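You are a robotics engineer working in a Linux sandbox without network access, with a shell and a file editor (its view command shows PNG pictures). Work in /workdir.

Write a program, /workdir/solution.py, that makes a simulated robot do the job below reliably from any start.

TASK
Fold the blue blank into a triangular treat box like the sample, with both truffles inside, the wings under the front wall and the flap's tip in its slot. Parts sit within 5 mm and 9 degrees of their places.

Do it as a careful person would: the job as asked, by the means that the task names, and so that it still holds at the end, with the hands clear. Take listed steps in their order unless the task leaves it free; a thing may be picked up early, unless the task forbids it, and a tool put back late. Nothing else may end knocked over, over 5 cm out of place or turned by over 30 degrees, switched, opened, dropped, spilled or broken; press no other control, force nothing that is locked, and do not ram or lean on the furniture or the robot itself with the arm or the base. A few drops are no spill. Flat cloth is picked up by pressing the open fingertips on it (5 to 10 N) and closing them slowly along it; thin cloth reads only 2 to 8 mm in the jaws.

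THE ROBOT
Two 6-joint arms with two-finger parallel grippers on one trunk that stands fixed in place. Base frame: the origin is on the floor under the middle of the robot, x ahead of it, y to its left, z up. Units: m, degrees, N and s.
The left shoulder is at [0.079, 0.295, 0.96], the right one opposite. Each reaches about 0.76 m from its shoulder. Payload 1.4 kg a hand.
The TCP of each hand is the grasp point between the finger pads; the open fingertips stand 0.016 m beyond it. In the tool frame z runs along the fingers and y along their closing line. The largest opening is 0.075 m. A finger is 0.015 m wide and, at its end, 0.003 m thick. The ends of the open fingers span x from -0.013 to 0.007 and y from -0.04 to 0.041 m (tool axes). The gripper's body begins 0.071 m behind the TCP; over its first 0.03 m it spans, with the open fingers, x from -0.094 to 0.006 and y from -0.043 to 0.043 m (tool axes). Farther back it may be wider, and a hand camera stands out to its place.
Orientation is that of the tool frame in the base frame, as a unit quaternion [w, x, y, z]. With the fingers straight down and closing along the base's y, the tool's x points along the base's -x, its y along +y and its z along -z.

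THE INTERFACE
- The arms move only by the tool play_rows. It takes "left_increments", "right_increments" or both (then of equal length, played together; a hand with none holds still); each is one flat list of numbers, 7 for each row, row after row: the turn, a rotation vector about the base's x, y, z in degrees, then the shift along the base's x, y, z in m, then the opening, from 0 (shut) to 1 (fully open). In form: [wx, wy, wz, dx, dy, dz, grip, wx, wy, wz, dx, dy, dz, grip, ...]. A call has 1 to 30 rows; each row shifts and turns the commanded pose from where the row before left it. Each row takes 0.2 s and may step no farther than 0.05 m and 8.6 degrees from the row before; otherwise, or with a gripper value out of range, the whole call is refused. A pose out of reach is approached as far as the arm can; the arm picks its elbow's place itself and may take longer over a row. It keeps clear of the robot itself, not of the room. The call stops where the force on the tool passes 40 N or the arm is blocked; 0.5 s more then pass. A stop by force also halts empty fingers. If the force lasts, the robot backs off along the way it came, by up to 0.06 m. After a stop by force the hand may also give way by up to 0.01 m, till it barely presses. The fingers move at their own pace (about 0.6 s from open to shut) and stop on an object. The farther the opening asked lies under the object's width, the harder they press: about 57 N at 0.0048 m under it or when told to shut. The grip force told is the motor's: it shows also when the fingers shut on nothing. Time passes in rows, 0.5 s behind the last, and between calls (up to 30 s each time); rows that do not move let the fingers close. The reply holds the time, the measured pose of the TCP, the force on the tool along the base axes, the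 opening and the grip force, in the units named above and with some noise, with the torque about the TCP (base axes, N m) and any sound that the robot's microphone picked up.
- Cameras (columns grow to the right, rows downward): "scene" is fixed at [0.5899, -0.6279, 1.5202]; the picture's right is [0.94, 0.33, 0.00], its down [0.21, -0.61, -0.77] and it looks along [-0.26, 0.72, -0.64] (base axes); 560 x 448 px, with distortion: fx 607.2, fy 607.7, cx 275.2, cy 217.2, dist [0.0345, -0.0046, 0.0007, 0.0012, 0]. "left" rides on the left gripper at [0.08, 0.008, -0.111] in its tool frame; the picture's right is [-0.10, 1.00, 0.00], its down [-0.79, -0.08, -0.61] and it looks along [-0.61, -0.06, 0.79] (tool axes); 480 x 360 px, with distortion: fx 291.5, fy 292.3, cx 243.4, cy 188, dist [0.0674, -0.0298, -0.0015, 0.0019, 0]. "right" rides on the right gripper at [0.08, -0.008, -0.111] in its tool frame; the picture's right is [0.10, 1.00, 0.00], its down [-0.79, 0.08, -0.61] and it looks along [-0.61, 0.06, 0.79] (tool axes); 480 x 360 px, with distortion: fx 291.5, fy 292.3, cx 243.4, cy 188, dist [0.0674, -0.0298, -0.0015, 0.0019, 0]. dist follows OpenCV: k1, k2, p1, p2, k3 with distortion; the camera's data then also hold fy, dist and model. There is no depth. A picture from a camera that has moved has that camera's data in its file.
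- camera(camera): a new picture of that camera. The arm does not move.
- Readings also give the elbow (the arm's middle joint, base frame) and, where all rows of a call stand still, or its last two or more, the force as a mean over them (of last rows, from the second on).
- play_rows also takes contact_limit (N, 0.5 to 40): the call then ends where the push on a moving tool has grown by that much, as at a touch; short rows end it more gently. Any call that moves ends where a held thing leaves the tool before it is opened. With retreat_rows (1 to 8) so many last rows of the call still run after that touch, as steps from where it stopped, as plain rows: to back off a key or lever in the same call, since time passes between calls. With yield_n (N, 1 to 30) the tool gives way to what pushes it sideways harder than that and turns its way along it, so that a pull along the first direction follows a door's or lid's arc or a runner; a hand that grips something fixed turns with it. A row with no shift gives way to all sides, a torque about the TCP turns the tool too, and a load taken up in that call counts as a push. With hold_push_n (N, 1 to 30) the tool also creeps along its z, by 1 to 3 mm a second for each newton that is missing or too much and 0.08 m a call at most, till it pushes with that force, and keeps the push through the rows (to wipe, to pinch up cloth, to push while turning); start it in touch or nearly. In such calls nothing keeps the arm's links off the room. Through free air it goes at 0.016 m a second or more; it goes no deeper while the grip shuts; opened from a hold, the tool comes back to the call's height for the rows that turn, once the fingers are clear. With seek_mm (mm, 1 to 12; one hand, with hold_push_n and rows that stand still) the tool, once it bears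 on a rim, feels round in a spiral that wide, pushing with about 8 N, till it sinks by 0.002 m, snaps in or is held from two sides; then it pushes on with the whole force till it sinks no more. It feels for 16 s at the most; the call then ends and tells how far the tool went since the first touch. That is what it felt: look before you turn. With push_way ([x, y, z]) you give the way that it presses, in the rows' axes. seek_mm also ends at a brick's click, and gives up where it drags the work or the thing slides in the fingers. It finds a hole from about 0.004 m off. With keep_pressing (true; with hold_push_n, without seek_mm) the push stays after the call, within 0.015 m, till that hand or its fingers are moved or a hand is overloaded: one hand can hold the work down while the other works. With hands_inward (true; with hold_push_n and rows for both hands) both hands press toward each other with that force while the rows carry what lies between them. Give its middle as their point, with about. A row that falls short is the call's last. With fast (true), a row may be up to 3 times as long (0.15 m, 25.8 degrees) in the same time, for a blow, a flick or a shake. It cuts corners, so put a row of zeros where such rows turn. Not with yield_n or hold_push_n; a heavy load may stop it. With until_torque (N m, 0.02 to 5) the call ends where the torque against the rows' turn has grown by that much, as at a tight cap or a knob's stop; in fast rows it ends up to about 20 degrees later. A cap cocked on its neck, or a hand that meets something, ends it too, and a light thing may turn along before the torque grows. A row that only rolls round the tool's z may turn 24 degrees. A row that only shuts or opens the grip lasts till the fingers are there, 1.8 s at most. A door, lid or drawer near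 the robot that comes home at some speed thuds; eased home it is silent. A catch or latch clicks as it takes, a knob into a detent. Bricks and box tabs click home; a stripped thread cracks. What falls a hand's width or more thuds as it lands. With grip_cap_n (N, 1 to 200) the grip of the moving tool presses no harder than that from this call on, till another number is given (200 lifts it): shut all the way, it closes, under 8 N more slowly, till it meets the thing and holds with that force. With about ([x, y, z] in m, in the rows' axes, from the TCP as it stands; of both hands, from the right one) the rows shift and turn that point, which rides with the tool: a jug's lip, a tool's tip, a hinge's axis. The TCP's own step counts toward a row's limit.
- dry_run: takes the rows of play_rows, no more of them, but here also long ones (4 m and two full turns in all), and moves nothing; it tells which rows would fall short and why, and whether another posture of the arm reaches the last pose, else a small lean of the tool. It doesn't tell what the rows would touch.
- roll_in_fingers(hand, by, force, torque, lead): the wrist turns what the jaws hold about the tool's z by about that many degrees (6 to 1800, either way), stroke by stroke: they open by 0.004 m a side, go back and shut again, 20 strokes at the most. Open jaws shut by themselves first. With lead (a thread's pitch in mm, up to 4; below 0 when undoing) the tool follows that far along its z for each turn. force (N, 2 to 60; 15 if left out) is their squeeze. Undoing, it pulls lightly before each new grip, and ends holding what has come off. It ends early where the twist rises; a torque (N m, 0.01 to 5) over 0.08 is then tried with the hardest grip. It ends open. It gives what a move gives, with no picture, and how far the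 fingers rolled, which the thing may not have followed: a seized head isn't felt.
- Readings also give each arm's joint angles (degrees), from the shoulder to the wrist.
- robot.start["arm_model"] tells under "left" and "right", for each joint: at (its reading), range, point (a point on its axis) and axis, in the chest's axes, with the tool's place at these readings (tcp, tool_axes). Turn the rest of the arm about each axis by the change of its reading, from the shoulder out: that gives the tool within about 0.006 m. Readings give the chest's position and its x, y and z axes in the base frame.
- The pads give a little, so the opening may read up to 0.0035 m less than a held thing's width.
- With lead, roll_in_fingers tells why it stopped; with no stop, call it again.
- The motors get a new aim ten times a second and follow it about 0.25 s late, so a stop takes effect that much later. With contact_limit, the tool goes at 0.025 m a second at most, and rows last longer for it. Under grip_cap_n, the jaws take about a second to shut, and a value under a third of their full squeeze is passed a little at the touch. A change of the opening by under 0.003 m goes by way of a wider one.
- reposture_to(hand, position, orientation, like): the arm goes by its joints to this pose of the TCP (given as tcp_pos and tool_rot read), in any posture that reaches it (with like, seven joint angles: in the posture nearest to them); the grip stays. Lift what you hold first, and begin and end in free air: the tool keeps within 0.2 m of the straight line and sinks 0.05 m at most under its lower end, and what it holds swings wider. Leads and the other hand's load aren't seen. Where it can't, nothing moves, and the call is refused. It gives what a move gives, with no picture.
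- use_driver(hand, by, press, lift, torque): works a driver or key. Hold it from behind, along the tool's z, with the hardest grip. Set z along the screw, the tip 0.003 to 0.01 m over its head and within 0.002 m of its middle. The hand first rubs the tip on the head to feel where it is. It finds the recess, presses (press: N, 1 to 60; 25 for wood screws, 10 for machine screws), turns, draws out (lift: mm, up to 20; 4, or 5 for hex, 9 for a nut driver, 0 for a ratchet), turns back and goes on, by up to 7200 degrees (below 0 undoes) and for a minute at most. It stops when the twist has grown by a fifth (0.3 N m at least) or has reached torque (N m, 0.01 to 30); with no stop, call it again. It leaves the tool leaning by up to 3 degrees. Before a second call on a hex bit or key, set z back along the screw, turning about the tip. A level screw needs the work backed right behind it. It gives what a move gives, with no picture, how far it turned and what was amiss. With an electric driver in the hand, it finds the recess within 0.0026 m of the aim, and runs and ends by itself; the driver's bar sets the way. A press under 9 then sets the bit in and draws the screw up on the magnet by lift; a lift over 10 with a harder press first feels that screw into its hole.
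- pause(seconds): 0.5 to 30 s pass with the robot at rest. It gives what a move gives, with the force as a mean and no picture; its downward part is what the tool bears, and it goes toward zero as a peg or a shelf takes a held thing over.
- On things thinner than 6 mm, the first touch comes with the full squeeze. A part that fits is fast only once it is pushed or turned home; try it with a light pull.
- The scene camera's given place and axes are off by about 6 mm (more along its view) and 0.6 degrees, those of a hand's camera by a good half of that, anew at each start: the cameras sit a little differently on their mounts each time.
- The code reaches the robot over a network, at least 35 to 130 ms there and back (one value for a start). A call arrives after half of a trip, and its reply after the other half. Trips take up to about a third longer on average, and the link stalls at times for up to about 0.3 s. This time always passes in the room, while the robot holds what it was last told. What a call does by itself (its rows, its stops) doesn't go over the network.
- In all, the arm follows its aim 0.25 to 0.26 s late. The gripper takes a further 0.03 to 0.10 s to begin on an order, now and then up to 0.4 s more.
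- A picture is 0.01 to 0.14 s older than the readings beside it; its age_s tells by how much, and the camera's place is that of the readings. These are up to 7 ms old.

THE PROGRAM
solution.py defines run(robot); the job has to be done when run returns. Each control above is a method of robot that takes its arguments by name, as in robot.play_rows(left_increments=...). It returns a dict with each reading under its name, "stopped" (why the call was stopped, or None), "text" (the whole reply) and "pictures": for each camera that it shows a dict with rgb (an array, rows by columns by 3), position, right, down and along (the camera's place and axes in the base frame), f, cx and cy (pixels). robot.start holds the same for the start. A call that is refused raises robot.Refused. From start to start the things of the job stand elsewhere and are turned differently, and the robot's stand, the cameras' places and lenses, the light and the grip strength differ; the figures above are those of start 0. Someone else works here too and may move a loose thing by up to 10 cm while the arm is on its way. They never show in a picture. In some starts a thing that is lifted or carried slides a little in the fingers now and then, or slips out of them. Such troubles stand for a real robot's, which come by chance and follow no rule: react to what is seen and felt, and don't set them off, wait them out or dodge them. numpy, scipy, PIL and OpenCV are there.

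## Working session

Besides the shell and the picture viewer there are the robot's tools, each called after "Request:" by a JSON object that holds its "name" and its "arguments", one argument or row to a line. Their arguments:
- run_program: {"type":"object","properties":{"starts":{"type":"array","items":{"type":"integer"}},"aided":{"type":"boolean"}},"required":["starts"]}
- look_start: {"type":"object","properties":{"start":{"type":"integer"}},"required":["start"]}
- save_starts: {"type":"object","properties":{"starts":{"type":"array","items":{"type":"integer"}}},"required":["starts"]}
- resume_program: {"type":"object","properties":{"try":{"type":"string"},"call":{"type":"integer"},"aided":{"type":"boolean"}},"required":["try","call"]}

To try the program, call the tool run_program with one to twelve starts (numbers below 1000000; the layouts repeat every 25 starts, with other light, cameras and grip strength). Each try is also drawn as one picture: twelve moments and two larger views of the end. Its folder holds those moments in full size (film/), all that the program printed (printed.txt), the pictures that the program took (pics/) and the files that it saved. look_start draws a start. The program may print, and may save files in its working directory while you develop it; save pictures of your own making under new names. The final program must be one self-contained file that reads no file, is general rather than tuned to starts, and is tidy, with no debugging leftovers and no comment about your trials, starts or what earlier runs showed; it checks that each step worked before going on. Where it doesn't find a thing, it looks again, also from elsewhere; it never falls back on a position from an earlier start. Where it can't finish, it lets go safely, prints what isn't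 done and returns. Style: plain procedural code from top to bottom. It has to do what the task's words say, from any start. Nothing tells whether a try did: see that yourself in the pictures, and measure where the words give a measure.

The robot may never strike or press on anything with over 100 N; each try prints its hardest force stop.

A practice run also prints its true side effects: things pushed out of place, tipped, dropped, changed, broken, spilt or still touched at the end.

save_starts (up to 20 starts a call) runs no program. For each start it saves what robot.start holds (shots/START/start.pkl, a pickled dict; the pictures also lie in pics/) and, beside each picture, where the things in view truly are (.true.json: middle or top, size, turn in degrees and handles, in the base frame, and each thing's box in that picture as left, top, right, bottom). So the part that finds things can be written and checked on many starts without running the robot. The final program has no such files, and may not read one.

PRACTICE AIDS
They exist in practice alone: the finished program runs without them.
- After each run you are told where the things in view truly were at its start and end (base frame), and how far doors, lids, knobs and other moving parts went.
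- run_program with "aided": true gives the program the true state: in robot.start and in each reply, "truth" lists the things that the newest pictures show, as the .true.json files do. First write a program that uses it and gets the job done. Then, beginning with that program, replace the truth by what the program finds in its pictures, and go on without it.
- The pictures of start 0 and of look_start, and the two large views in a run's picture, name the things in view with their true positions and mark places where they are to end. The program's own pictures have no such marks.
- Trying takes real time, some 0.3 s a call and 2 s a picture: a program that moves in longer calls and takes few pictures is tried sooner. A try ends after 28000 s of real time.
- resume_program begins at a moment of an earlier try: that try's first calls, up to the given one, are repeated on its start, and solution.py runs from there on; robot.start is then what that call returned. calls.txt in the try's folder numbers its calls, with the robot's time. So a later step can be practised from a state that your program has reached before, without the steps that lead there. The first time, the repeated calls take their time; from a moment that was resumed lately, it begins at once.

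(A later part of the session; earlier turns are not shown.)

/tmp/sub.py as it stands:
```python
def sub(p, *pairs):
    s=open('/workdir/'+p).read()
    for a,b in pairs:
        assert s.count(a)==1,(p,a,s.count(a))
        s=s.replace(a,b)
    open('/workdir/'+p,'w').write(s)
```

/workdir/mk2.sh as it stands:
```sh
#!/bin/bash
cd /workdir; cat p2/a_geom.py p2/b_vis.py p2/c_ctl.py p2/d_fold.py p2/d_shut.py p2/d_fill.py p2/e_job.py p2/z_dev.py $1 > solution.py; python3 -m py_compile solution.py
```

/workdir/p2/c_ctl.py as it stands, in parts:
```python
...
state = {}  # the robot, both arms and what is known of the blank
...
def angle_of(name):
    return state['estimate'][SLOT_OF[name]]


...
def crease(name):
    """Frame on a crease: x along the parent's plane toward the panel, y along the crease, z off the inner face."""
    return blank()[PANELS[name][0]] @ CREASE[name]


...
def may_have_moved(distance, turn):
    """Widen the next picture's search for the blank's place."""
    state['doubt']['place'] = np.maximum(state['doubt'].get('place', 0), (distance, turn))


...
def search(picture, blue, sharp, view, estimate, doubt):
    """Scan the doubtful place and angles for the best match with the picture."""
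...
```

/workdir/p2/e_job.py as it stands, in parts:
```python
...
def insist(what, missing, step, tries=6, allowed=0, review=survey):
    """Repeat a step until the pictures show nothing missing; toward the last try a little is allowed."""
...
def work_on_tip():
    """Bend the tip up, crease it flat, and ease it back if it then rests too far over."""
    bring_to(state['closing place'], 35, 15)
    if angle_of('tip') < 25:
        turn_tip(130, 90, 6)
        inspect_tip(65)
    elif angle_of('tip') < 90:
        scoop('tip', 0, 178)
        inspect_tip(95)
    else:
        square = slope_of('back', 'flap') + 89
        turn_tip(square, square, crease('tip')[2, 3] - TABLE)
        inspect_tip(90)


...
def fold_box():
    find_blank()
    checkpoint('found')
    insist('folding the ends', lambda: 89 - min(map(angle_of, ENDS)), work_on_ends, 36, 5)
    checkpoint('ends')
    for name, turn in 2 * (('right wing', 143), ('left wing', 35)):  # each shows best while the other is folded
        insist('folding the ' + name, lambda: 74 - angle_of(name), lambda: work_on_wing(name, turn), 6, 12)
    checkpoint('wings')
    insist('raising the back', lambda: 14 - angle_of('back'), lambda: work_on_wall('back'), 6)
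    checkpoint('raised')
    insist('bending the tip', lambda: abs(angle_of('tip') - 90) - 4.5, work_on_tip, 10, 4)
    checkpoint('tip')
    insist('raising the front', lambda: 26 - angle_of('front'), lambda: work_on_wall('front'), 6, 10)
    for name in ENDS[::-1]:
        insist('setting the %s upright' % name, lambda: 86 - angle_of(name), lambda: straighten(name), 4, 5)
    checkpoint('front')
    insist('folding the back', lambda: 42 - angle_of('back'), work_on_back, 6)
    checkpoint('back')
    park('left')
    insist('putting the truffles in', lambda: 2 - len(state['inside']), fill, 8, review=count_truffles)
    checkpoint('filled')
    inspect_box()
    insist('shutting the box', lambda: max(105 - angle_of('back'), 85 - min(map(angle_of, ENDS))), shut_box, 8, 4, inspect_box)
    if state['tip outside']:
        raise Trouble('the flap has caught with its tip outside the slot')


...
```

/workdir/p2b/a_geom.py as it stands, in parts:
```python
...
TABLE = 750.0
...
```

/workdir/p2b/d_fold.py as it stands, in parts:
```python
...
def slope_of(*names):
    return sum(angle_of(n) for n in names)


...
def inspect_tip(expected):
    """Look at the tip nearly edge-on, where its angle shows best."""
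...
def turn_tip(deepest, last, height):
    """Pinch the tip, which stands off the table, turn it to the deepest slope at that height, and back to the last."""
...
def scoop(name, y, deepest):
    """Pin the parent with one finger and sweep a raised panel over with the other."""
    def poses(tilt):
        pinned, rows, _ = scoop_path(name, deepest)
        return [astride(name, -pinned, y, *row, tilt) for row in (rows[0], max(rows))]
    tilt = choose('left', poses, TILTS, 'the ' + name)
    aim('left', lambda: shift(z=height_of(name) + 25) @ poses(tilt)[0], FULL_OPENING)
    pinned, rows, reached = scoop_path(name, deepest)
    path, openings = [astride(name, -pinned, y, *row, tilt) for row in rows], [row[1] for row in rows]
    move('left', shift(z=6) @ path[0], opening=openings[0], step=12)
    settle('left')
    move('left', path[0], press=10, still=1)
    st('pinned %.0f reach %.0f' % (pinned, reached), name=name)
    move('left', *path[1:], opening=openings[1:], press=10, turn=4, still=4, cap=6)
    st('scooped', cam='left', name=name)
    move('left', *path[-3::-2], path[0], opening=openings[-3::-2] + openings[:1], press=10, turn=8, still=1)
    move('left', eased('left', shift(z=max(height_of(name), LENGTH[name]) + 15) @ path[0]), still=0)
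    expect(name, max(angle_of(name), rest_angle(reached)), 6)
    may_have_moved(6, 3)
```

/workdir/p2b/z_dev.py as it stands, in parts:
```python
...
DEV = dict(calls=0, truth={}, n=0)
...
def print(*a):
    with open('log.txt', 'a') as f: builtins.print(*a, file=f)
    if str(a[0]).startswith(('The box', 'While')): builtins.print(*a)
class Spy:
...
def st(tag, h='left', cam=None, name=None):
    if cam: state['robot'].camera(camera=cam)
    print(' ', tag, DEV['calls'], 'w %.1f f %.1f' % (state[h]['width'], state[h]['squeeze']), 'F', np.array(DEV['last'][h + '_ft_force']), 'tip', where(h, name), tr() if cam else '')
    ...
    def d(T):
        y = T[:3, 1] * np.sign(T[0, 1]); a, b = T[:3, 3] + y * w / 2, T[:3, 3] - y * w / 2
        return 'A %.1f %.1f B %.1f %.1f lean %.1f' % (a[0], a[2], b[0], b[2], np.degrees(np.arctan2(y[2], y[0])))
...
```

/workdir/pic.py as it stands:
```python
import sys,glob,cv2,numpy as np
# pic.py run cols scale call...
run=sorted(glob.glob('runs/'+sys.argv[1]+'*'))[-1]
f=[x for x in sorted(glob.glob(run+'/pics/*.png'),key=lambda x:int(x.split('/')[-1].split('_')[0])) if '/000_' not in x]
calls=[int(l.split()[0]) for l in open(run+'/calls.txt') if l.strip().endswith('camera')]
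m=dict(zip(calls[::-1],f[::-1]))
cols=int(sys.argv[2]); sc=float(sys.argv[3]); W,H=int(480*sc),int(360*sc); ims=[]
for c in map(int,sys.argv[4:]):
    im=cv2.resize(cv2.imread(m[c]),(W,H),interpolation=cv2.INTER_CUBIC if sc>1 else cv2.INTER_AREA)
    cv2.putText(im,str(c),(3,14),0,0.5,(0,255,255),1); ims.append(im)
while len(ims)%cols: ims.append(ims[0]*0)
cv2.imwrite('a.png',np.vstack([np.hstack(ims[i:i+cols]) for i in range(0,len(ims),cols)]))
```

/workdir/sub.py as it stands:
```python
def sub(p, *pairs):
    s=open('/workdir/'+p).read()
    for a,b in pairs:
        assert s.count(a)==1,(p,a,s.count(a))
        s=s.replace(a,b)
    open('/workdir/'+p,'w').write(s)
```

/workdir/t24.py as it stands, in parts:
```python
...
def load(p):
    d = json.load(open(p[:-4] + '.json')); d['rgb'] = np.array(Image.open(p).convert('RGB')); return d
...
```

```bash
cd /workdir && awk '/CHECKPOINT tip/,0' runs/103_start154/log.txt | grep -v "^   truffle\|^  around\|^  gripped\|^  over\|^  down\|^  released" | cut -c1-210; for d in runs/103_* runs/098_* runs/096_*; do echo $d $(awk '/CHECKPOINT raised/,/CHECKPOINT tip/' $d/log.txt | grep -E "pinned|scooped" | sed -E 's/F \[[^]]*\]//; s/T [0-9]+ [0-9]+ -?[0-9]+//' | tr '\n' '|' | cut -c1-330); done
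```

```text
CHECKPOINT tip 351
Ll 353 True 109/109 b2.0  j [ 0.5 -1.  -0.2] [468  89 -20] T 460 77 -20  
  pinched 361 w 0.3 f 58.6 F [-2.9  0.2  1.1] tip [  1.  -11.4  31.1] T 458 78 -20 
  tipped (66, -8, 45, 1) 363 w 0.3 f 58.5 F [-5.9  5.7  2.2] tip [-54.9 -44.3  59.7] T 444 51 -28 t65 front=66 Lend=96
Ll 367 True 93/95 b1.1  j [ 2.4 -1.7 -1. ] [468  92 -27] T 458 79 -28 front=32 Lend=94 
Ll 369 True 152/152 b2.7  j [-0.5  2.1  1.6] [467  92 -27] T 458 79 -28  
CHECKPOINT front 369
Lr 372 True 146/146 b34.7  j [ 4.5 10.8 -6.9] [462  83 -29] T 458 79 -28  
Lr 374 True 139/141 b1.6  j [-0.2  0.7  1.7] [462  83 -29] T 458 79 -28  
Lr 376 True 109/115 b1.9  j [ 2.1 -2.1 -1.9] [461  82 -28] T 458 79 -28  
Lr 378 True 109/110 b2.3  j [-3.1 -0.4 -0.9] [461  80 -28] T 458 79 -28  
  pinned 381 w 0.3 f 0.1 F [-4.6 -5.8 13.4] tip [ -0.5 -23.   -2.8] T 458 79 -28 
Ll 383 True 86/86 b2.0  j [-1.8  0.5 -0.8] [461  80 -29] T 459 80 -28  
  before 386 w 0.0 f 45.6 F [-1.3 -0.5  2.3] tip [121.    0.4  28.8] T 459 80 -28 
  swept 388 w 0.0 f 45.6 F [ 7.8  3.  -2.7] tip [-13.    3.4  53.9] T 459 81 -28 back=104 flap=-3 tip=88
Ll 394 True 191/192 b2.5  j [ 1.  -5.  -0.4] [463  82 -28] T 460 81 -28 back=53 flap=-1 tip=85 
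CHECKPOINT back 394
   into ((-10, -2), (20, 0, 60)) -0.005934515806302443
   STOP 406 stopped in row 8 (right hand): the held thing left the tool; the comma 0.0745 0.1
putting the truffles in: the arm was stopped in row 8 (right hand): the held thing left the tool; the commanded pose is now the measured one
Lr 411 True 168/169 b3.7  j [0.9 1.1 1.1] [463  82 -29] T 460 81 -28  
   inside [] 0
   into ((-10, -2), (20, 0, 60)) -0.35890933911696266
  felt 422 w 38.8 f 0.6 F [-0.1  0.8  3.5] tip [ 134.4 -199.    -1.1] 
Lr 437 True 116/126 b1.5  j [ 1.4 -2.4  1.1] [464  82 -28] T 460 81 -28  
Lr 450 True 150/150 b1.0  j [-1.1  2.1 -1.4] [463  80 -28] T 460 81 -28  
   inside [array([-7.3, -0.8, 11.5])] 0
   into ((21, -8), (25, -12, -90)) -4.878490273681253
Lr 469 True 158/158 b1.7  j [-0.1 -0.7 -0.2] [463  80 -28] T 460 81 -28  
Lr 482 True 176/176 b1.4  j [-2.4 -4.   0. ] [469  81 -31] T 465 84 -30  
   inside [array([-7.5, -0.5, 11.5]), array([20.9, -3.9, 11.5])] 0
CHECKPOINT filled 482
Ll 485 True 198/198 b5.6  j [ 1.4 -0.9  0.7] [469  81 -31] T 465 84 -30  
Lr 488 True 161/161 b1.0  j [ 0.1 -0.1  0.6] [469  81 -31] T 465 84 -30  
Lr 492 True 115/125 b2.1  j [ 1.2 -0.7  0.3] [469  82 -31] T 465 84 -30  
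Ll 495 True 101/101 b1.6  j [-1.6  1.  -0.2] [470  82 -31] T 465 84 -30  
  before 505 w 0.0 f 45.0 F [-3.1  0.4 -0.9] tip [86.9  0.1 73.1] T 465 84 -30 
  pushed L [12.4 -1.1 94.6] [ 8.9  0.  96.2] R [56.8 -0.  13.1] 507 w 74.9 f 0.1 F [-3.4 -3.8  2.3] tip [59.6  3.6 11.5] T 470 86 -30 back=85 flap=2
  pushed L [ 5.5 -0.  66.3] [-3.6  0.  69.9] R [47.  -0.  23.4] 509 w 74.9 f 0.0 F [-0.7 -0.7 -3.5] tip [49.1  1.5 21.5] T 469 92 -30 t3 front=42 back=95
  pushed L [-3.5 -3.4 49.8] [-7.7  0.  44.4] R [24.1 -0.  32.9] 511 w 74.9 f 0.1 F [-5.2 -5.5  1.8] tip [22.2  4.8 35.2] T 479 100 -30 front=56 back=120
  pushed L [-8.9 -5.3 49.8] [-11.1   0.   34.3] R [-0.8 -0.  33.5] 513 w 74.9 f 0.2 F [-4.5 -5.1  2.3] tip [-6.8  6.3 39.6] T 480 98 -30 front=84
  pushed L [-14.5  -5.7  49.5] [-17.4   0.   31.6] R [-11.6  -0.   25.9] 515 w 74.9 f 0.0 F [-5.4 -6.8  1.9] tip [-18.6   5.6  33.2] T 478 92 -30 front=106
  spread 517 w 58.1 f 0.3 F [9.1 2.6 0.8] tip [-41.4  -1.5  62.8] T 470 84 -30 front=120 flap=22 Rwing=89 Lwing=88
  flap 519 w 32.9 f 0.1 F [6.7 1.9 2.8] tip [-34.6  -3.4  53.1] T 474 86 -30 front=116 flap=75 Rwing=86 Lwing=85
  home 521 w 29.7 f 0.0 F [6.8 0.3 2.5] tip [-27.7  -5.4  47.8] T 477 88 -30 front=119 flap=102
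  home 523 w 26.9 f 0.1 F [-1.5  3.2  4.2] tip [-27.6  -5.4  46.7] T 478 88 -30 flap=106
  home 525 w 24.1 f 6.0 F [1.1 1.6 5.8] tip [-27.3  -5.3  46.2] T 478 88 -31 front=120 flap=111 Rwing=89 Lwing=88
Ll 531 True 164/164 b2.0  j [ -1.9 -17.4  -1.1] [481  94 -30] T 476 99 -29 front=70 back=71 flap=61 tip=77 Rwing=83 Lwing=83 ERR tip+10
Lr 534 True 123/123 b4.0  j [-1.7 -1.6  0.1] [482  95 -30] T 476 99 -29  ERR tip+9
Lr 538 True 75/90 b1.7 x2 j [ 0.6 -0.4  0.8] [482  95 -30] T 476 99 -29  ERR tip+9
Ll 541 True 18/18 b3.2  j [-0.3 -0.2 -0.4] [482  95 -30] T 476 99 -29  ERR tip+9
  before 546 w 0.0 f 45.0 F [-9.4 -2.7  2.3] tip [42.2  0.7 45.9] T 476 99 -29 
  pushed L [15.6  2.1 41.3] [19.4  0.  46.2] R [20.7 -0.  34. ] 548 w 74.9 f 0.0 F [-4.  -4.3  0.9] tip [23.9  4.  33.3] T 478 98 -29 front=75
  pushed L [-0.4  4.5 38.4] [ 3.9  0.  44.9] R [ 2.4 -0.  36.2] 550 w 74.9 f 0.0 F [-6.  -6.2  1.2] tip [ 2.4  5.3 36.9] T 478 98 -29 front=96 back=92
  pushed L [-11.7   4.3  34.8] [-7.2  0.  35.3] R [-9.2 -0.  32.9] 552 w 74.9 f 0.1 F [-5.4 -5.7  2.1] tip [-11.    5.5  36.3] T 479 98 -29 t1 front=111 back=112
  pushed L [-19.9   0.7  33.3] [-17.4   0.   31.6] R [-13.   -0.   28.3] 554 w 74.9 f 0.1 F [-6.6 -7.5  3.1] tip [-11.7   4.9  31.3] T 479 97 -29 front=116 back=120 flap=65 Rwing=86 Lwing=86
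  spread 556 w 57.7 f 0.1 F [ 6.9  2.8 -1.7] tip [-39.9   3.9  51.2] T 478 95 -29 front=120 back=118 flap=62 Rwing=89 Lwing=88
  flap 558 w 32.9 f 0.0 F [6.5 2.4 0.2] tip [-38.5   2.   44.2] T 481 95 -29 front=119 back=121 flap=105 Rwing=88
  home 560 w 30.1 f 0.3 F [-0.2  5.1  5.7] tip [-37.3   0.9  42.4] T 481 95 -29 front=120 flap=111 tip=73 Rwing=89
   !! 561 heard: click
  home 562 w 27.6 f 3.7 F [-0.9  3.2  4.3] tip [-35.    0.1  41.2] T 483 95 -29 flap=119 tip=-1 Rwing=88
Ll 568 True 64/64 b2.9  j [-5.2 -1.7 -0.9] [487  94 -30] T 483 97 -29  ERR tip+93
Lr 571 True 1/1 b4.0  j [-1.9 -0.3 -0.5] [488  94 -30] T 483 97 -29  ERR tip+93
The box is not shut, and 2 of 2 truffles are inside. Stopped while shutting the box: the flap has caught with its tip outside the slot.
runs/103_start148 pinned 28 reach 178 329 w 35.9 f 0.1 tip [-18.5 -0.7 -39.7] | scooped 331 w 21.8 f 0.0 tip [-22.9 -0.7 -38. ] t21 flap=-0 tip=172|
runs/103_start149 pinned 28 reach 178 374 w 35.8 f 0.0 tip [-17.2 -0.9 -37.6] | scooped 376 w 21.7 f 0.0 tip [-24.5 -1. -34.5] t19 flap=-0 tip=172|
runs/103_start150 pinned 28 reach 178 303 w 35.6 f 0.1 tip [-18.4 1.1 -39.1] | scooped 305 w 23.2 f 0.1 tip [-23.3 1.6 -36.9] t20 flap=-0 tip=172|
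runs/103_start151 pinned 28 reach 178 395 w 36.7 f 0.0 tip [-17.7 1.6 -37.3] | scooped 397 w 21.4 f 0.4 tip [-23.5 2. -35.1] t19 tip=172|
runs/103_start152 pinned 28 reach 178 289 w 34.6 f 0.0 tip [-17.2 1.5 -35.3] | scooped 291 w 22.4 f 0.0 tip [-21.8 1.3 -33.7] t20 flap=-0 tip=172|
runs/103_start153 pinned 28 reach 178 348 w 35.7 f 0.1 tip [-18.7 -0.5 -40.7] | scooped 350 w 21.3 f 0.1 tip [-24.5 -0.8 -38. ] t21 back=21 flap=-0 tip=172|
runs/103_start154 pinned 28 reach 178 342 w 36.0 f 0.0 tip [-17.6 -2.9 -38.9] | scooped 344 w 24.1 f 3.3 tip [-20.7 -3.4 -38.2] t21 tip=95|
runs/103_start155 pinned 28 reach 178 330 w 35.7 f 0.0 tip [-17.1 0.6 -35.4] | scooped 332 w 21.7 f 0.1 tip [-22.7 0.9 -33. ] t19 tip=172|
runs/103_start156 pinned 28 reach 178 494 w 36.4 f 0.1 tip [-28. -1.4 -44.8] | scooped 496 w 21.2 f 0.0 tip [-32.3 -0.9 -41.6] t34 flap=14 tip=172|
runs/103_start157 pinned 28 reach 178 287 w 36.0 f 0.1 tip [-17.7 -3.5 -37.7] | scooped 289 w 21.5 f 0.1 tip [-21.4 -3.6 -36.7] t20 flap=-0 tip=168|
runs/098_start138 pinned 28 reach 178 329 w 35.6 f 0.1 tip [-17.2 -1.5 -38.5] | scooped 331 w 21.2 f 0.2 tip [-23.1 -1.7 -36.1] t21 tip=172|
runs/098_start139 pinned 28 reach 178 289 w 36.0 f 0.1 tip [-19.6 1. -42.1] | scooped 291 w 21.6 f 0.0 tip [-25.5 0.9 -38.9] t22 flap=0 tip=172|
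runs/098_start140 pinned 28 reach 178 308 w 34.9 f 0.1 tip [-31.5 -2.4 -45.4] | scooped 310 w 23.0 f 0.2 tip [-35.6 -2.3 -41.5] t35 back=19 flap=16 tip=172|
runs/098_start141 pinned 28 reach 178 322 w 36.6 f 0.1 tip [-18.5 -0.4 -39.4] | scooped 324 w 21.7 f 0.0 tip [-24.8 -0.2 -36.8] t20 flap=0 tip=172|
runs/098_start142 pinned 28 reach 178 309 w 35.4 f 0.0 tip [-17.3 -0.8 -36.8] | scooped 311 w 22.8 f 0.1 tip [-21.3 -0.4 -35.6] t20 tip=172|
runs/098_start143 pinned 28 reach 178 355 w 35.7 f 0.1 tip [-16.8 4.5 -37.8] | scooped 357 w 21.4 f 0.1 tip [-22.5 3.9 -34.7] t20 tip=172|
runs/098_start144 pinned 28 reach 178 283 w 37.0 f 0.0 tip [-17.5 -0.9 -36.8] | scooped 285 w 22.4 f 0.1 tip [-24.2 -1.3 -34. ] t20 flap=-0 tip=172|
runs/098_start145 pinned 28 reach 178 392 w 35.9 f 0.1 tip [-20.5 2.9 -39.4] | scooped 394 w 22.9 f 0.0 tip [-23.6 3.5 -37.5] t21 flap=-0 tip=172|
runs/098_start146 pinned 28 reach 178 449 w 35.0 f 0.1 tip [-17.6 -0.7 -38.4] | scooped 451 w 22.7 f 0.4 tip [-21.9 -0.8 -36.8] t21 tip=172|
runs/098_start147 pinned 28 reach 178 309 w 36.9 f 0.0 tip [-18.3 -0.7 -39.4] | scooped 311 w 22.4 f 0.0 tip [-24. -0.6 -36.9] t21 back=20 flap=1 tip=172|
runs/096_start126 pinned 28 reach 178 321 w 35.9 f 0.0 tip [-16.8 0.2 -38.2] | scooped 323 w 21.9 f 0.1 tip [-22.9 0.5 -35.3] t20 tip=172|
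runs/096_start128 pinned 28 reach 178 340 w 37.0 f 0.1 tip [-19.6 0.2 -40.8] | scooped 342 w 22.7 f 0.2 tip [-25.9 0. -37.6] t23 flap=2 tip=172|
runs/096_start129 pinned 28 reach 178 381 w 35.7 f 0.1 tip [-15.9 0.5 -37.3] | scooped 383 w 21.3 f 0.0 tip [-21.7 0.5 -35.1] t20 tip=172|
runs/096_start130 pinned 28 reach 178 332 w 36.4 f 0.1 tip [-19.5 -0.6 -38. ] | scooped 334 w 22.1 f 0.0 tip [-24.4 -0. -35.7] t20 flap=-0 tip=172|
runs/096_start131 pinned 28 reach 178 329 w 35.7 f 0.1 tip [-18.6 -0.1 -40.9] | scooped 331 w 22.7 f 0.0 tip [-24.2 0.2 -38.4] t21 flap=-0 tip=172|
runs/096_start133 pinned 28 reach 178 298 w 34.9 f 0.1 tip [-17.4 -5.6 -37.8] | scooped 300 w 22.8 f 0.2 tip [-23.2 -4.7 -35.9] t20 tip=172|
runs/096_start134 pinned 28 reach 178 343 w 36.0 f 0.0 tip [-17.3 -3.6 -38. ] | scooped 345 w 21.4 f 0.0 tip [-23.4 -3.5 -35.2] T 455 -7 -24 t20 tip=172|
runs/096_start135 pinned 28 reach 178 338 w 36.9 f 0.0 tip [-18.4 -3.9 -39. ] | scooped 340 w 22.2 f 0.0 tip [-24.3 -4.5 -36.1] t22 flap=1 tip=172|
runs/096_start136 pinned 28 reach 178 284 w 36.6 f 0.0 tip [-19.6 -2.6 -39.4] | scooped 286 w 21.6 f 0.0 tip [-26. -2.6 -36. ] t23 flap=4 tip=172|
runs/096_start137 pinned 28 reach 178 382 w 37.0 f 0.0 tip [-20.4 2.1 -39.2] | scooped 384 w 21.8 f 0.0 tip [-26.5 1.8 -35.4] t22 flap=2 tip=172 Lend=95|
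```

```bash
cd /workdir && python3 pic.py 103_start154 3 1.2 336 345 348
```

```text
Traceback (most recent call last):
  File "/workdir/pic.py", line 9, in <module>
    im=cv2.resize(cv2.imread(m[c]),(W,H),interpolation=cv2.INTER_CUBIC if sc>1 else cv2.INTER_AREA)
                             ~^^^
KeyError: 345
```

View /workdir/a.png

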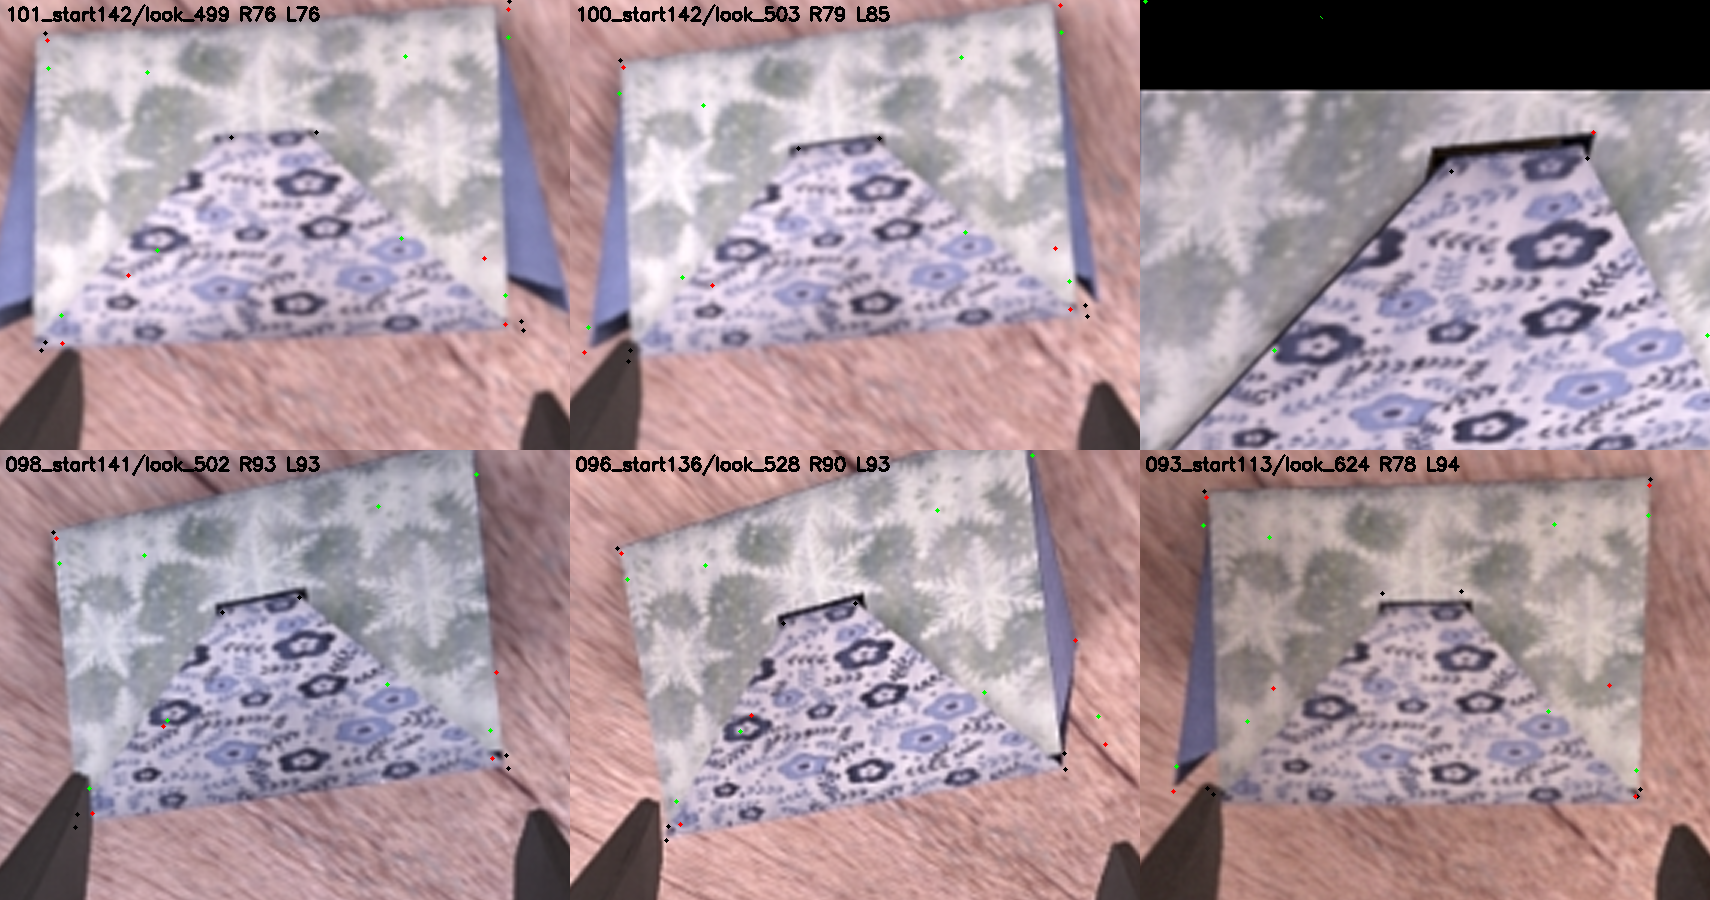

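```bash
cd /workdir && python3 pic.py 103_start154 3 1.2 336 344 349 519 523 525
```

```text
(no output)
```

View /workdir/a.png

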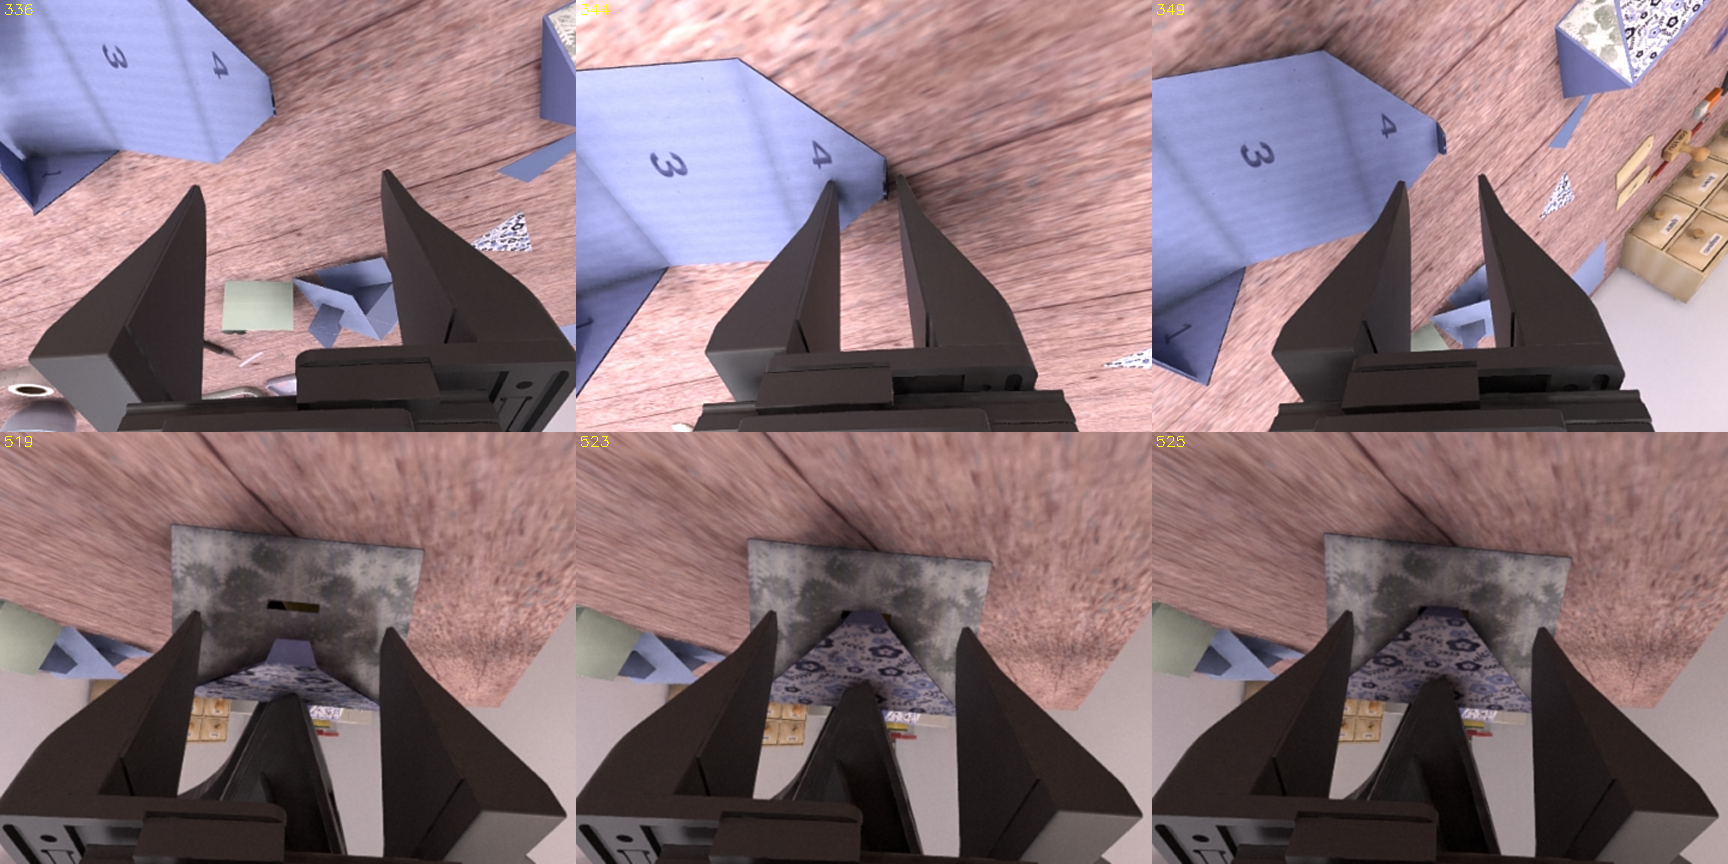

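```bash
cd /workdir && cat > t35.py <<'EOF'
import glob,gzip,pickle,re,numpy as np
for run in sorted(glob.glob('runs/09[3568]_*')+glob.glob('runs/103_*')):
    try: st,dev=pickle.load(open(run+'/ck_tip.pkl','rb'))
    except Exception as e: continue
    log=open(run+'/log.txt').read()
    seg=log[log.index('CHECKPOINT raised'):log.index('CHECKPOINT tip')]
    seq=''
    for l in seg.split('\n'):
        if l.startswith('  rolled'): seq+=' P'
        if l.startswith('  scooped'): seq+=' S'
        m=re.search(r'tip=(-?\d+)',l)
        if m and l.startswith('Ll'): seq+=m.group(1)+','
    homes=re.findall(r'home \d+ w ([\d.]+) f ([\d.]+).*?T \S+ \S+ \S+ (.*)',log)
    print(run[5:].replace('start',''),'est %.0f true %.0f'%(st['estimate'][18],dev['truth']['blue box blank tip']['now'] if 'blue box blank tip' in dev['truth'] else dev['truth']['tip']['now']),seq,'|',' '.join('%s/%s%s'%(w[:2],f,'('+re.search(r'flap=(\d+)',t).group(1)+')' if 'flap=' in t else '') for w,f,t in homes))
EOF
python3 t35.py
```

```text
093_110 est 90 true 89  P68, S98, P | 30/0.1(100) 25/0.1(121) 25/0.1 25/0.1 25/0.1
093_111 est 93 true 90  P64, S98, P | 30/0.1(116) 28/7.9(121) 28/7.9 28/7.9 28/7.9
093_112 est 88 true 90  P55, S98, P | 30/0.1(106) 26/1.0(111) 23/5.4(121) 23/5.4 23/5.4
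093_113 est 91 true 91  P54, S98, P | 30/0.0(114) 27/8.0(120) 27/8.0 27/8.0 27/8.0
093_114 est 91 true 89  P66, S98, P89, | 30/0.1(118) 30/0.1 30/0.1 30/0.1 30/0.1
093_115 est 89 true 88  P67, S97, P | 30/0.1(108) 26/1.1(118) 26/1.1 26/1.1 26/1.1
093_127 est 92 true 91  P69, S97, P | 30/1.0(118) 30/1.0 30/1.0 30/1.0 30/1.0
093_132 est 95 true 95  P59, S95, | 30/0.1(117) 30/0.1 30/0.1 30/0.1 30/0.1
095_116 est 93 true 93  P64, S93, | 30/0.0(118) 30/0.0 30/0.0 30/0.0 30/0.0
095_117 est 93 true 98  P66, S98, | 27/40.4(121) 27/40.4 27/40.4 27/40.4 27/40.4
095_118 est 87 true 93  P68, S98, P | 30/0.0(114) 27/4.9(121) 27/4.9 27/4.9 27/4.9
095_119 est 93 true 99  P68, S99, | 30/0.1(115) 39/0.0(121) 39/0.0 39/0.0 39/0.0
095_120 est 93 true 91  P51, S99, P91, | 34/3.1 34/3.1 34/3.1 34/3.1 34/3.1
095_121 est 92 true 91  P64, S83, S98, P | 30/1.0(114) 27/3.6(121) 27/3.6 27/3.6 27/3.6
095_122 est 92 true 91  P68, S98, P | 30/0.1(121) 30/0.1 30/0.1 30/0.1 30/0.1
095_123 est 94 true 92  P66, S98, P | 30/0.1(98) 26/0.1(119) 26/0.1 26/0.1(121) 26/0.1
095_124 est 93 true 92  P65, S98, P | 30/0.0(117) 30/0.0 30/0.0 30/0.0 30/0.0
095_125 est 93 true 97  P58, S97, | 30/0.0(117) 30/0.0 30/0.0 30/0.0 30/0.0
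096_126 est 92 true 91  P68, S99, P | 31/10.4(121) 31/10.4 31/10.4 31/10.4 31/10.4
096_128 est 94 true 92  P58, S98, P | 25/13.9(121) 25/13.9 25/13.9 25/13.9 25/13.9
096_129 est 93 true 98  P66, S98, | 30/0.2(108) 26/0.9(115) 23/1.7(121) 23/1.7 23/1.7
096_130 est 93 true 98  P68, S98, | 30/0.1(117) 27/10.5(121) 27/10.5 27/10.5 27/10.5
096_131 est 93 true 97  P65, S97, | 30/1.9(120) 30/1.9 30/1.9 30/1.9 30/1.9
096_133 est 92 true 90  P69, S97, P | 29/0.1(120) 29/0.1 29/0.1 29/0.1 29/0.1
096_134 est 89 true 89  P68, S98, P | 30/0.0(118) 30/0.0 30/0.0 30/0.0 30/0.0
096_135 est 93 true 91  P60, S98, P | 30/0.0(121) 30/0.0 30/0.0 30/0.0 30/0.0
096_136 est 93 true 91  P61, S93, P | 29/0.0(112) 26/0.0(115) 30/3.4(121) 30/3.4 30/3.4
096_137 est 91 true 90  P59, S99, P | 30/0.6(111) 26/0.8(117) 23/8.6(121) 23/8.6 23/8.6
098_138 est 93 true 91  P66, S98, P | 30/0.1(109) 27/7.5(121) 27/7.5 27/7.5 27/7.5
098_139 est 90 true 89  P60, S98, P | 30/0.0(108) 24/37.8(121) 24/37.8 24/37.8 24/37.8
098_140 est 93 true 94  P52, S99, P P | 30/0.0(113) 27/3.1(120) 27/3.1 27/3.1 27/3.1
098_141 est 95 true 93  P60, S93, | 29/2.1(121) 29/2.1 29/2.1 29/2.1 29/2.1
098_142 est 93 true 92  P68, S95, P | 30/0.0(109) 28/5.4 28/5.1 28/5.0 26/22.7(112) 30/0.1 30/0.1(121) 30/0.1 30/0.1 30/0.1
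098_143 est 95 true 98  P67, S98, | 30/0.1(113) 28/4.7(120) 28/4.7 28/4.7 28/4.7
098_144 est 93 true 93  P61, S99, P | 30/0.0(118) 30/0.0 30/0.0 30/0.0 30/0.0
098_145 est 87 true 90  P61, S98, P90, | 27/0.1(109) 27/0.3(115) 24/6.2(120) 24/6.2 24/6.2
098_146 est 93 true 93  P68, S93, | 31/9.6(121) 31/9.6 31/9.6 31/9.6 31/9.6
098_147 est 94 true 93  P59, S93, | 30/0.0(100) 26/0.0(112) 24/8.5(120) 24/8.5 24/8.5
103_148 est 94 true 92  P63, S92, | 30/0.0(116) 36/5.6(121)
103_149 est 92 true 90  P61, S98, P | 30/22.3(121)
103_150 est 87 true 88  P65, S95, P | 30/0.2(117) 27/4.4(121)
103_151 est 94 true 91  P66, S97, P | 30/0.6(112) 27/3.5(119)
103_152 est 92 true 90  P72, S93, P | 30/0.1(90) 26/0.1(100) 22/0.9(110) 21/8.0(120)
103_153 est 90 true 89  P60, S97, P | 30/0.1(119) 28/6.7(121)
103_154 est 87 true 85  P64, S85, | 29/0.0(102) 26/0.1(106) 24/6.0(111) 30/0.3(111) 27/3.7(119)
103_155 est 89 true 88  P70, S98, P | 30/0.0(95) 26/0.2(96) 22/0.9(120) 20/5.8
103_156 est 93 true 93  P63, S93, | 30/0.1(104) 25/0.0(118) 24/6.4(120)
103_157 est 87 true 89 1, P65, S89, | 30/0.0(117) 28/5.0(121)
```

```bash
cd /workdir && python3 - <<'EOF'
from sub import sub
sub('p2/d_fold.py',('''    """Pin the parent with one finger and sweep a raised panel over with the other."""''',
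'''    """Pin the parent with one finger and sweep a raised panel over with the other; False if the jaws stalled."""'''),
('''    st('scooped', cam='left', name=name)
''','''    st('scooped', cam='left', name=name)
    stalled = state['left']['squeeze'] > 2
'''),
('''    may_have_moved(6, 3)
''','''    may_have_moved(6, 3)
    return not stalled
'''))
sub('p2/e_job.py',('''    """Bend the tip up, crease it flat, and ease it back if it then rests too far over."""''',
'''    """Bend the tip up; then crease it flat and set it just past square, at which it finds the slot best."""'''),
('''    elif angle_of('tip') < 90:
        scoop('tip', 0, 178)
        inspect_tip(95)
    else:
        square = slope_of('back', 'flap') + 89
        turn_tip(square, square, crease('tip')[2, 3] - TABLE)
        inspect_tip(90)
''','''    elif scoop('tip', 0, 178):
        inspect_tip(95)
        slope = slope_of('back', 'flap') + 91.5
        turn_tip(slope, slope, crease('tip')[2, 3] - TABLE)
        inspect_tip(93)
        state['tip as set'] = angle_of('tip')
'''),
("lambda: abs(angle_of('tip') - 90) - 4.5, work_on_tip, 10, 4)","lambda: abs(state.get('tip as set', 0) - 92.5) - 4, work_on_tip, 10, 3)"))
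EOF
cat > e44.py <<'EOF'
RESUME = ('103_start154', 'raised')
def fold_box():
    for k in range(3):
        state.pop('tip as set', None)
        insist('bending the tip', lambda: abs(state.get('tip as set', 0) - 92.5) - 4, work_on_tip, 10, 3)
        print('The box tip', state['tip as set'], DEV['truth']['tip']['now'])
EOF
./mk2.sh e44.py
```

```text
(no output)
```

Request:
{"name": "resume_program", "arguments": {
  "try": "103_start154",
  "call": 308,
  "aided": true
}}

```text
start 154: the program ran to its end; ended at 730 s after 150 calls; force stops 0; side effects: none; picture: runs/104_start154/film.png
truly, at the start (base frame, m): blue box blank middle [0.534, 0.086, 0.751], turned 8.0 degrees; gold truffle middle [0.479, -0.157, 0.764], turned 42.0 degrees; gold truffle middle [0.48, -0.214, 0.764], turned -42.0 degrees; ruler middle [0.47, -0.58, 0.751], turned -10.0 degrees; finished sample box middle [0.583, 0.406, 0.782], turned -86.0 degrees; blue box blank tip middle [0.512, 0.24, 0.751], turned to 0.0 degrees (shut 90.0, open 0.0); blue box blank flap middle [0.516, 0.209, 0.751], turned to 0.0 degrees (shut 120.0, open 0.0); blue box blank back middle [0.524, 0.157, 0.751], turned to 0.0 degrees (shut 120.0, open 0.0); truffle dish middle [0.468, -0.172, 0.754], turned -85.0 degrees
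truly, at the end (base frame, m): blue box blank middle [0.463, 0.087, 0.751], turned -18.0 degrees; gold truffle middle [0.479, -0.157, 0.764], turned 42.0 degrees; gold truffle middle [0.48, -0.214, 0.764], turned -42.0 degrees; blue box blank tip middle [0.506, 0.223, 0.795], turned to 91.1 degrees (shut 90.0, open 0.0); ruler middle [0.47, -0.58, 0.751], turned -10.0 degrees; finished sample box middle [0.583, 0.406, 0.782], turned -86.0 degrees; blue box blank flap middle [0.498, 0.2, 0.782], turned to -0.0 degrees (shut 120.0, open 0.0); truffle dish middle [0.468, -0.172, 0.754], turned -85.0 degrees; blue box blank back middle [0.483, 0.153, 0.763], turned to 20.2 degrees (shut 120.0, open 0.0); blue box blank left end middle [0.416, 0.102, 0.77], turned to 93.7 degrees (shut 90.0, open 0.0); blue box blank left wing middle [0.421, 0.081, 0.778], turned to 83.2 degrees (shut 90.0, open 0.0); kitchen scale tare button middle [0.654, -0.615, 0.769], slid to -0.0 (shut 0.0, open 0.002); blue box blank right end middle [0.51, 0.073, 0.77], turned to 91.9 degrees (shut 90.0, open 0.0); blue box blank right wing middle [0.494, 0.058, 0.778], turned to 82.8 degrees (shut 90.0, open 0.0); blue box blank front middle [0.442, 0.021, 0.751], turned to 0.7 degrees (shut 120.0, open 0.0)
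truly, parts that move: blue box blank tip turns from 90 (shut) to 0 (open) degrees: 0 at the start, 0 to 172 on the way, 91.1 at the end; blue box blank flap turns from 120 (shut) to 0 (open) degrees: 0 at the start, -0.3 to 12.5 on the way, -0 at the end; blue box blank back turns from 120 (shut) to 0 (open) degrees: 0 at the start, 0 to 53.9 on the way, 20.2 at the end; strip of glue dots on the roll turns from 45 (shut) to -60 (open) degrees: -0 at the start, -0 to -0 on the way, -0 at the end; blue box blank front turns from 120 (shut) to 0 (open) degrees: 0 at the start, 0 to 1.8 on the way, 0.7 at the end; kitchen scale tare button slides from 0 (shut) to 2 (open) mm: -0 at the start, -0 to -0 on the way, -0 at the end; blue box blank left wing turns from 90 (shut) to 0 (open) degrees: 0 at the start, -10.6 to 154.4 on the way, 83.2 at the end; blue box blank left end turns from 90 (shut) to 0 (open) degrees: 0 at the start, 0 to 167.8 on the way, 93.7 at the end
The box tip 95.9861806784641 94.5
The box tip 94.97288894291412 93.7
The box tip 92.13989154372678 91.1
The box is shut with both truffles inside.
```

```bash
cd /workdir && grep -n -B7 -A3 "missed the right end" runs/103_start156/log.txt | cut -c1-170 | head -50; echo; awk '/CHECKPOINT back/,/CHECKPOINT filled/' runs/103_start156/log.txt | grep -v "^Lr" | cut -c1-200
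```

```text
46-  caught 129 w 64.1 f 1.4 F [-3.5  1.3 20.9] tip [28.4  2.4 -5.2] 
47-  caught 130 w 63.4 f 6.9 F [-0.3 -0.5 21.2] tip [28.1  2.2 -5.1] 
48-  leaned 132 w 48.2 f 0.1 F [ 0.   0.  22.2] tip [ 6.3 -0.2 13.4] T 513 72 66 Rend=17
49-Ll 136 True 125/127 b1.7  j [-6.2  0.1 -1.5] [502  77  65] T 514 76 65  
50-Ll 138 True 117/119 b2.7  j [ 0.9 -1.   0.4] [502  77  66] T 514 76 65  
51-  around 144 w 23.4 f 0.1 F [-10.6   2.4   5.1] tip [45.2 -4.5  8.4] T 514 76 65 
52-  pinched 146 w 0.0 f 36.2 F [ 9.3  1.2 -1.1] tip [ 27.4 -18.5  25.4] T 497 59 57 t2 Rend=14
53:folding the ends: the fingers missed the right end
54-Ll 151 True 134/134 b2.2  j [23.4 -6.5 -4.1] [483  62  59] T 497 59 57 t2  
55-Ll 153 True 66/68 b2.5  j [ 2.9 -1.8  1.4] [483  64  58] T 497 59 57 t2  
56-Ll 156 True 137/138 b2.6  j [-13.8   4.8  -0.2] [496  88  68] T 511 78 68 t2  
57-Ll 158 True 85/94 b4.0  j [ 4.3 -2.7  0.7] [497  85  68] T 511 78 68 t2  ERR back-4
58-  around 164 w 20.9 f 0.0 F [1.2 0.9 2.3] tip [47.7 -0.4  7.9] T 511 78 68 t2 
59-  pinched 166 w 0.0 f 40.1 F [10.2  1.4 -1.4] tip [26.2  2.5 31.1] T 499 59 73 t3 
60:folding the ends: the fingers missed the right end
61-Ll 171 True 136/142 b2.6  j [21.1 -1.  -2. ] [487  70  73] T 499 59 73 t3  
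62-Ll 173 True 40/45 b2.0  j [ 0.3 -2.3  1.3] [487  71  73] T 499 59 73 t3  
63-Ll 176 True 148/149 b2.3  j [14.6 -4.8 -0.3] [470  51  62] T 482 40 63 t2 front=2 
--
66-Ll 183 True 44/49 b2.5  j [ 2.1 -2.6  1.3] [475  80  73] T 491 66 73 t2  
67-Ll 186 True 151/154 b2.5  j [ 9.1 -7.3  0. ] [457  65  60] T 474 51 61 t2  
68-Ll 188 True 76/76 b2.2  j [-2.4  2.8 -1.1] [458  63  60] T 474 51 61 t2  
69-Ll 191 True 136/136 b1.9  j [-27.4  -1.2   0.6] [474  96  62] T 492 85 63 t2  
70-Ll 193 True 87/92 b3.6  j [ 3.8 -1.6  0.9] [475  94  62] T 492 85 63 t2  
71-  around 199 w 20.5 f 0.1 F [ 4.2 -1.3  0.8] tip [52.6 -2.6  7.4] T 492 85 63 t2 
72-  pinched 201 w 0.0 f 39.8 F [ 9.4  1.3 -1.5] tip [31.  -3.8 32.4] T 465 50 54 t2 Rend=13
73:folding the ends: the fingers missed the right end
74-Ll 206 True 140/143 b2.4  j [38.9 -0.3 -0.4] [450  62  54] T 465 50 54 t2  
75-Ll 208 True 65/68 b2.4  j [ 0.7  0.8 -0.8] [450  61  54] T 465 50 54 t2  
76-Ll 211 True 130/131 b2.1  j [-19.6  -4.9  -0.6] [463 100  71] T 477 91 71 t2  

CHECKPOINT back 550
   into ((-10, -2), (24, 12, 60)) -0.39388391776977905
   truffle [631.1 -65.8 764. ] [array([626.4, -70.8, 764. ])] (41, 0, 0) 4 [array([638., -23., 764.]), array([648., -72., 764.])]
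   truffle [626.4 -70.8 764. ] [array([628.5, -70.4, 764. ])] (41, 0, 0) 4 [array([638., -23., 764.]), array([648., -72., 764.])]
  around 577 w 39.2 f 0.1 F [ 4.9  2.7 -0.2] tip [224.9 -92.6   7.6] T 479 100 -25 
  gripped 579 w 24.1 f 5.3 F [ 3.1  1.3 -0.3] tip [224.6 -92.8   5.9] T 479 100 -25 
  over 588 w 24.1 f 5.2 F [ 4.5  3.9 -2.8] tip [-5.6 -0.5 30.4] T 479 100 -25 
  down 590 w 24.1 f 5.1 F [-1.1 -0.4  2.7] tip [-7.9  3.3 21.7] T 479 100 -25 
  released 592 w 32.0 f 0.2 F [0.8 0.2 2.3] tip [-8.8  3.9 20.4] T 479 100 -25 
   inside [array([-5.6,  8.3, 11.5])] 0
   into ((21, -2), (24, 0, -90)) -4.04770908019545
   truffle [620.4 -16.5 764. ] [array([617.3, -18.6, 764. ])] (41, 0, 0) 4 [array([638., -23., 764.]), array([479., 111., 761.])]
   truffle [617.3 -18.6 764. ] [array([612.7, -22.2, 764. ])] (41, 0, 0) 4 [array([638., -23., 764.]), array([479., 111., 761.])]
  around 614 w 39.2 f 0.1 F [-1.5 -0.8  2.5] tip [189.4 -56.2   9.3] T 479 100 -25 
  gripped 616 w 0.0 f 6.4 F [-2.1 -0.5  2.6] tip [190.1 -55.5   8.6] T 479 100 -25 
putting the truffles in: the truffle is not in the fingers
   inside [array([-5.4,  7.3, 11.5])] 0
   into ((21, -2), (24, 0, -90)) -3.9466500266510707
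   truffle [633.6 -11.7 764. ] [array([629. , -13.5, 764. ])] (45, 0, 0) 4 [array([652., -19., 764.]), array([479., 111., 761.])]
   truffle [629.  -13.5 764. ] [array([630.1, -13. , 764. ])] (45, 0, 0) 4 [array([652., -19., 764.]), array([479., 111., 761.])]
  felt 643 w 39.2 f 0.0 F [-3.  -2.1  2.4] tip [201.4 -36.9   5. ] 
   truffle [630.1 -13.  764. ] [array([626.5, -14.7, 763.6])] (45, 0, 0) 3.631352467565762 [array([652., -19., 764.]), array([479., 111., 761.])]
  around 655 w 39.2 f 0.2 F [ 5.5  1.9 -1.5] tip [201.1 -44.    6.8] T 479 100 -25 
  gripped 657 w 0.0 f 16.0 F [ 3.1  1.7 -1.5] tip [201.9 -43.7   7.8] T 479 100 -25 
putting the truffles in: the truffle is not in the fingers
   inside [array([-5.8,  7.4, 11.5])] 0
   into ((21, -2), (24, 0, -90)) -3.9095648104950556
   truffle [643.4  -7.2 764. ] [array([638.9,  -9.2, 764. ])] (44, 0, 0) 4 [array([661., -15., 764.]), array([479., 111., 761.])]
   truffle [638.9  -9.2 764. ] [array([639.8, -10.5, 764. ])] (44, 0, 0) 4 [array([661., -15., 764.]), array([479., 111., 761.])]
  felt 684 w 38.9 f 0.1 F [-0.4 -0.1  2.5] tip [209.5 -31.6   2.9] 
   truffle [639.8 -10.5 764. ] [array([639.8, -10.7, 761.6])] (44, 0, 0) 1.5712728486032574 [array([660., -15., 764.]), array([479., 111., 761.])]
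  around 696 w 38.9 f 0.1 F [-0.6  0.5  2.2] tip [207.5 -36.7   2.4] T 479 100 -25 
  gripped 698 w 24.5 f 2.0 F [2.3 1.3 2.8] tip [208.6 -35.9   2.7] T 479 100 -25 
  over 708 w 24.5 f 1.9 F [-2.5 -4.   1.1] tip [15.1 -1.  31.9] T 479 101 -25 
  down 710 w 24.5 f 2.0 F [-7.  -7.5  2.9] tip [26.8 -5.1 10.5] T 477 101 -24 
  released 712 w 32.4 f 0.0 F [-6.1 -6.5  1.1] tip [26.6 -5.2  7. ] T 475 101 -24 
   inside [array([-8.8,  8.8, 11.5]), array([18.1,  1.6, 11.5])] 0
CHECKPOINT filled 715
```

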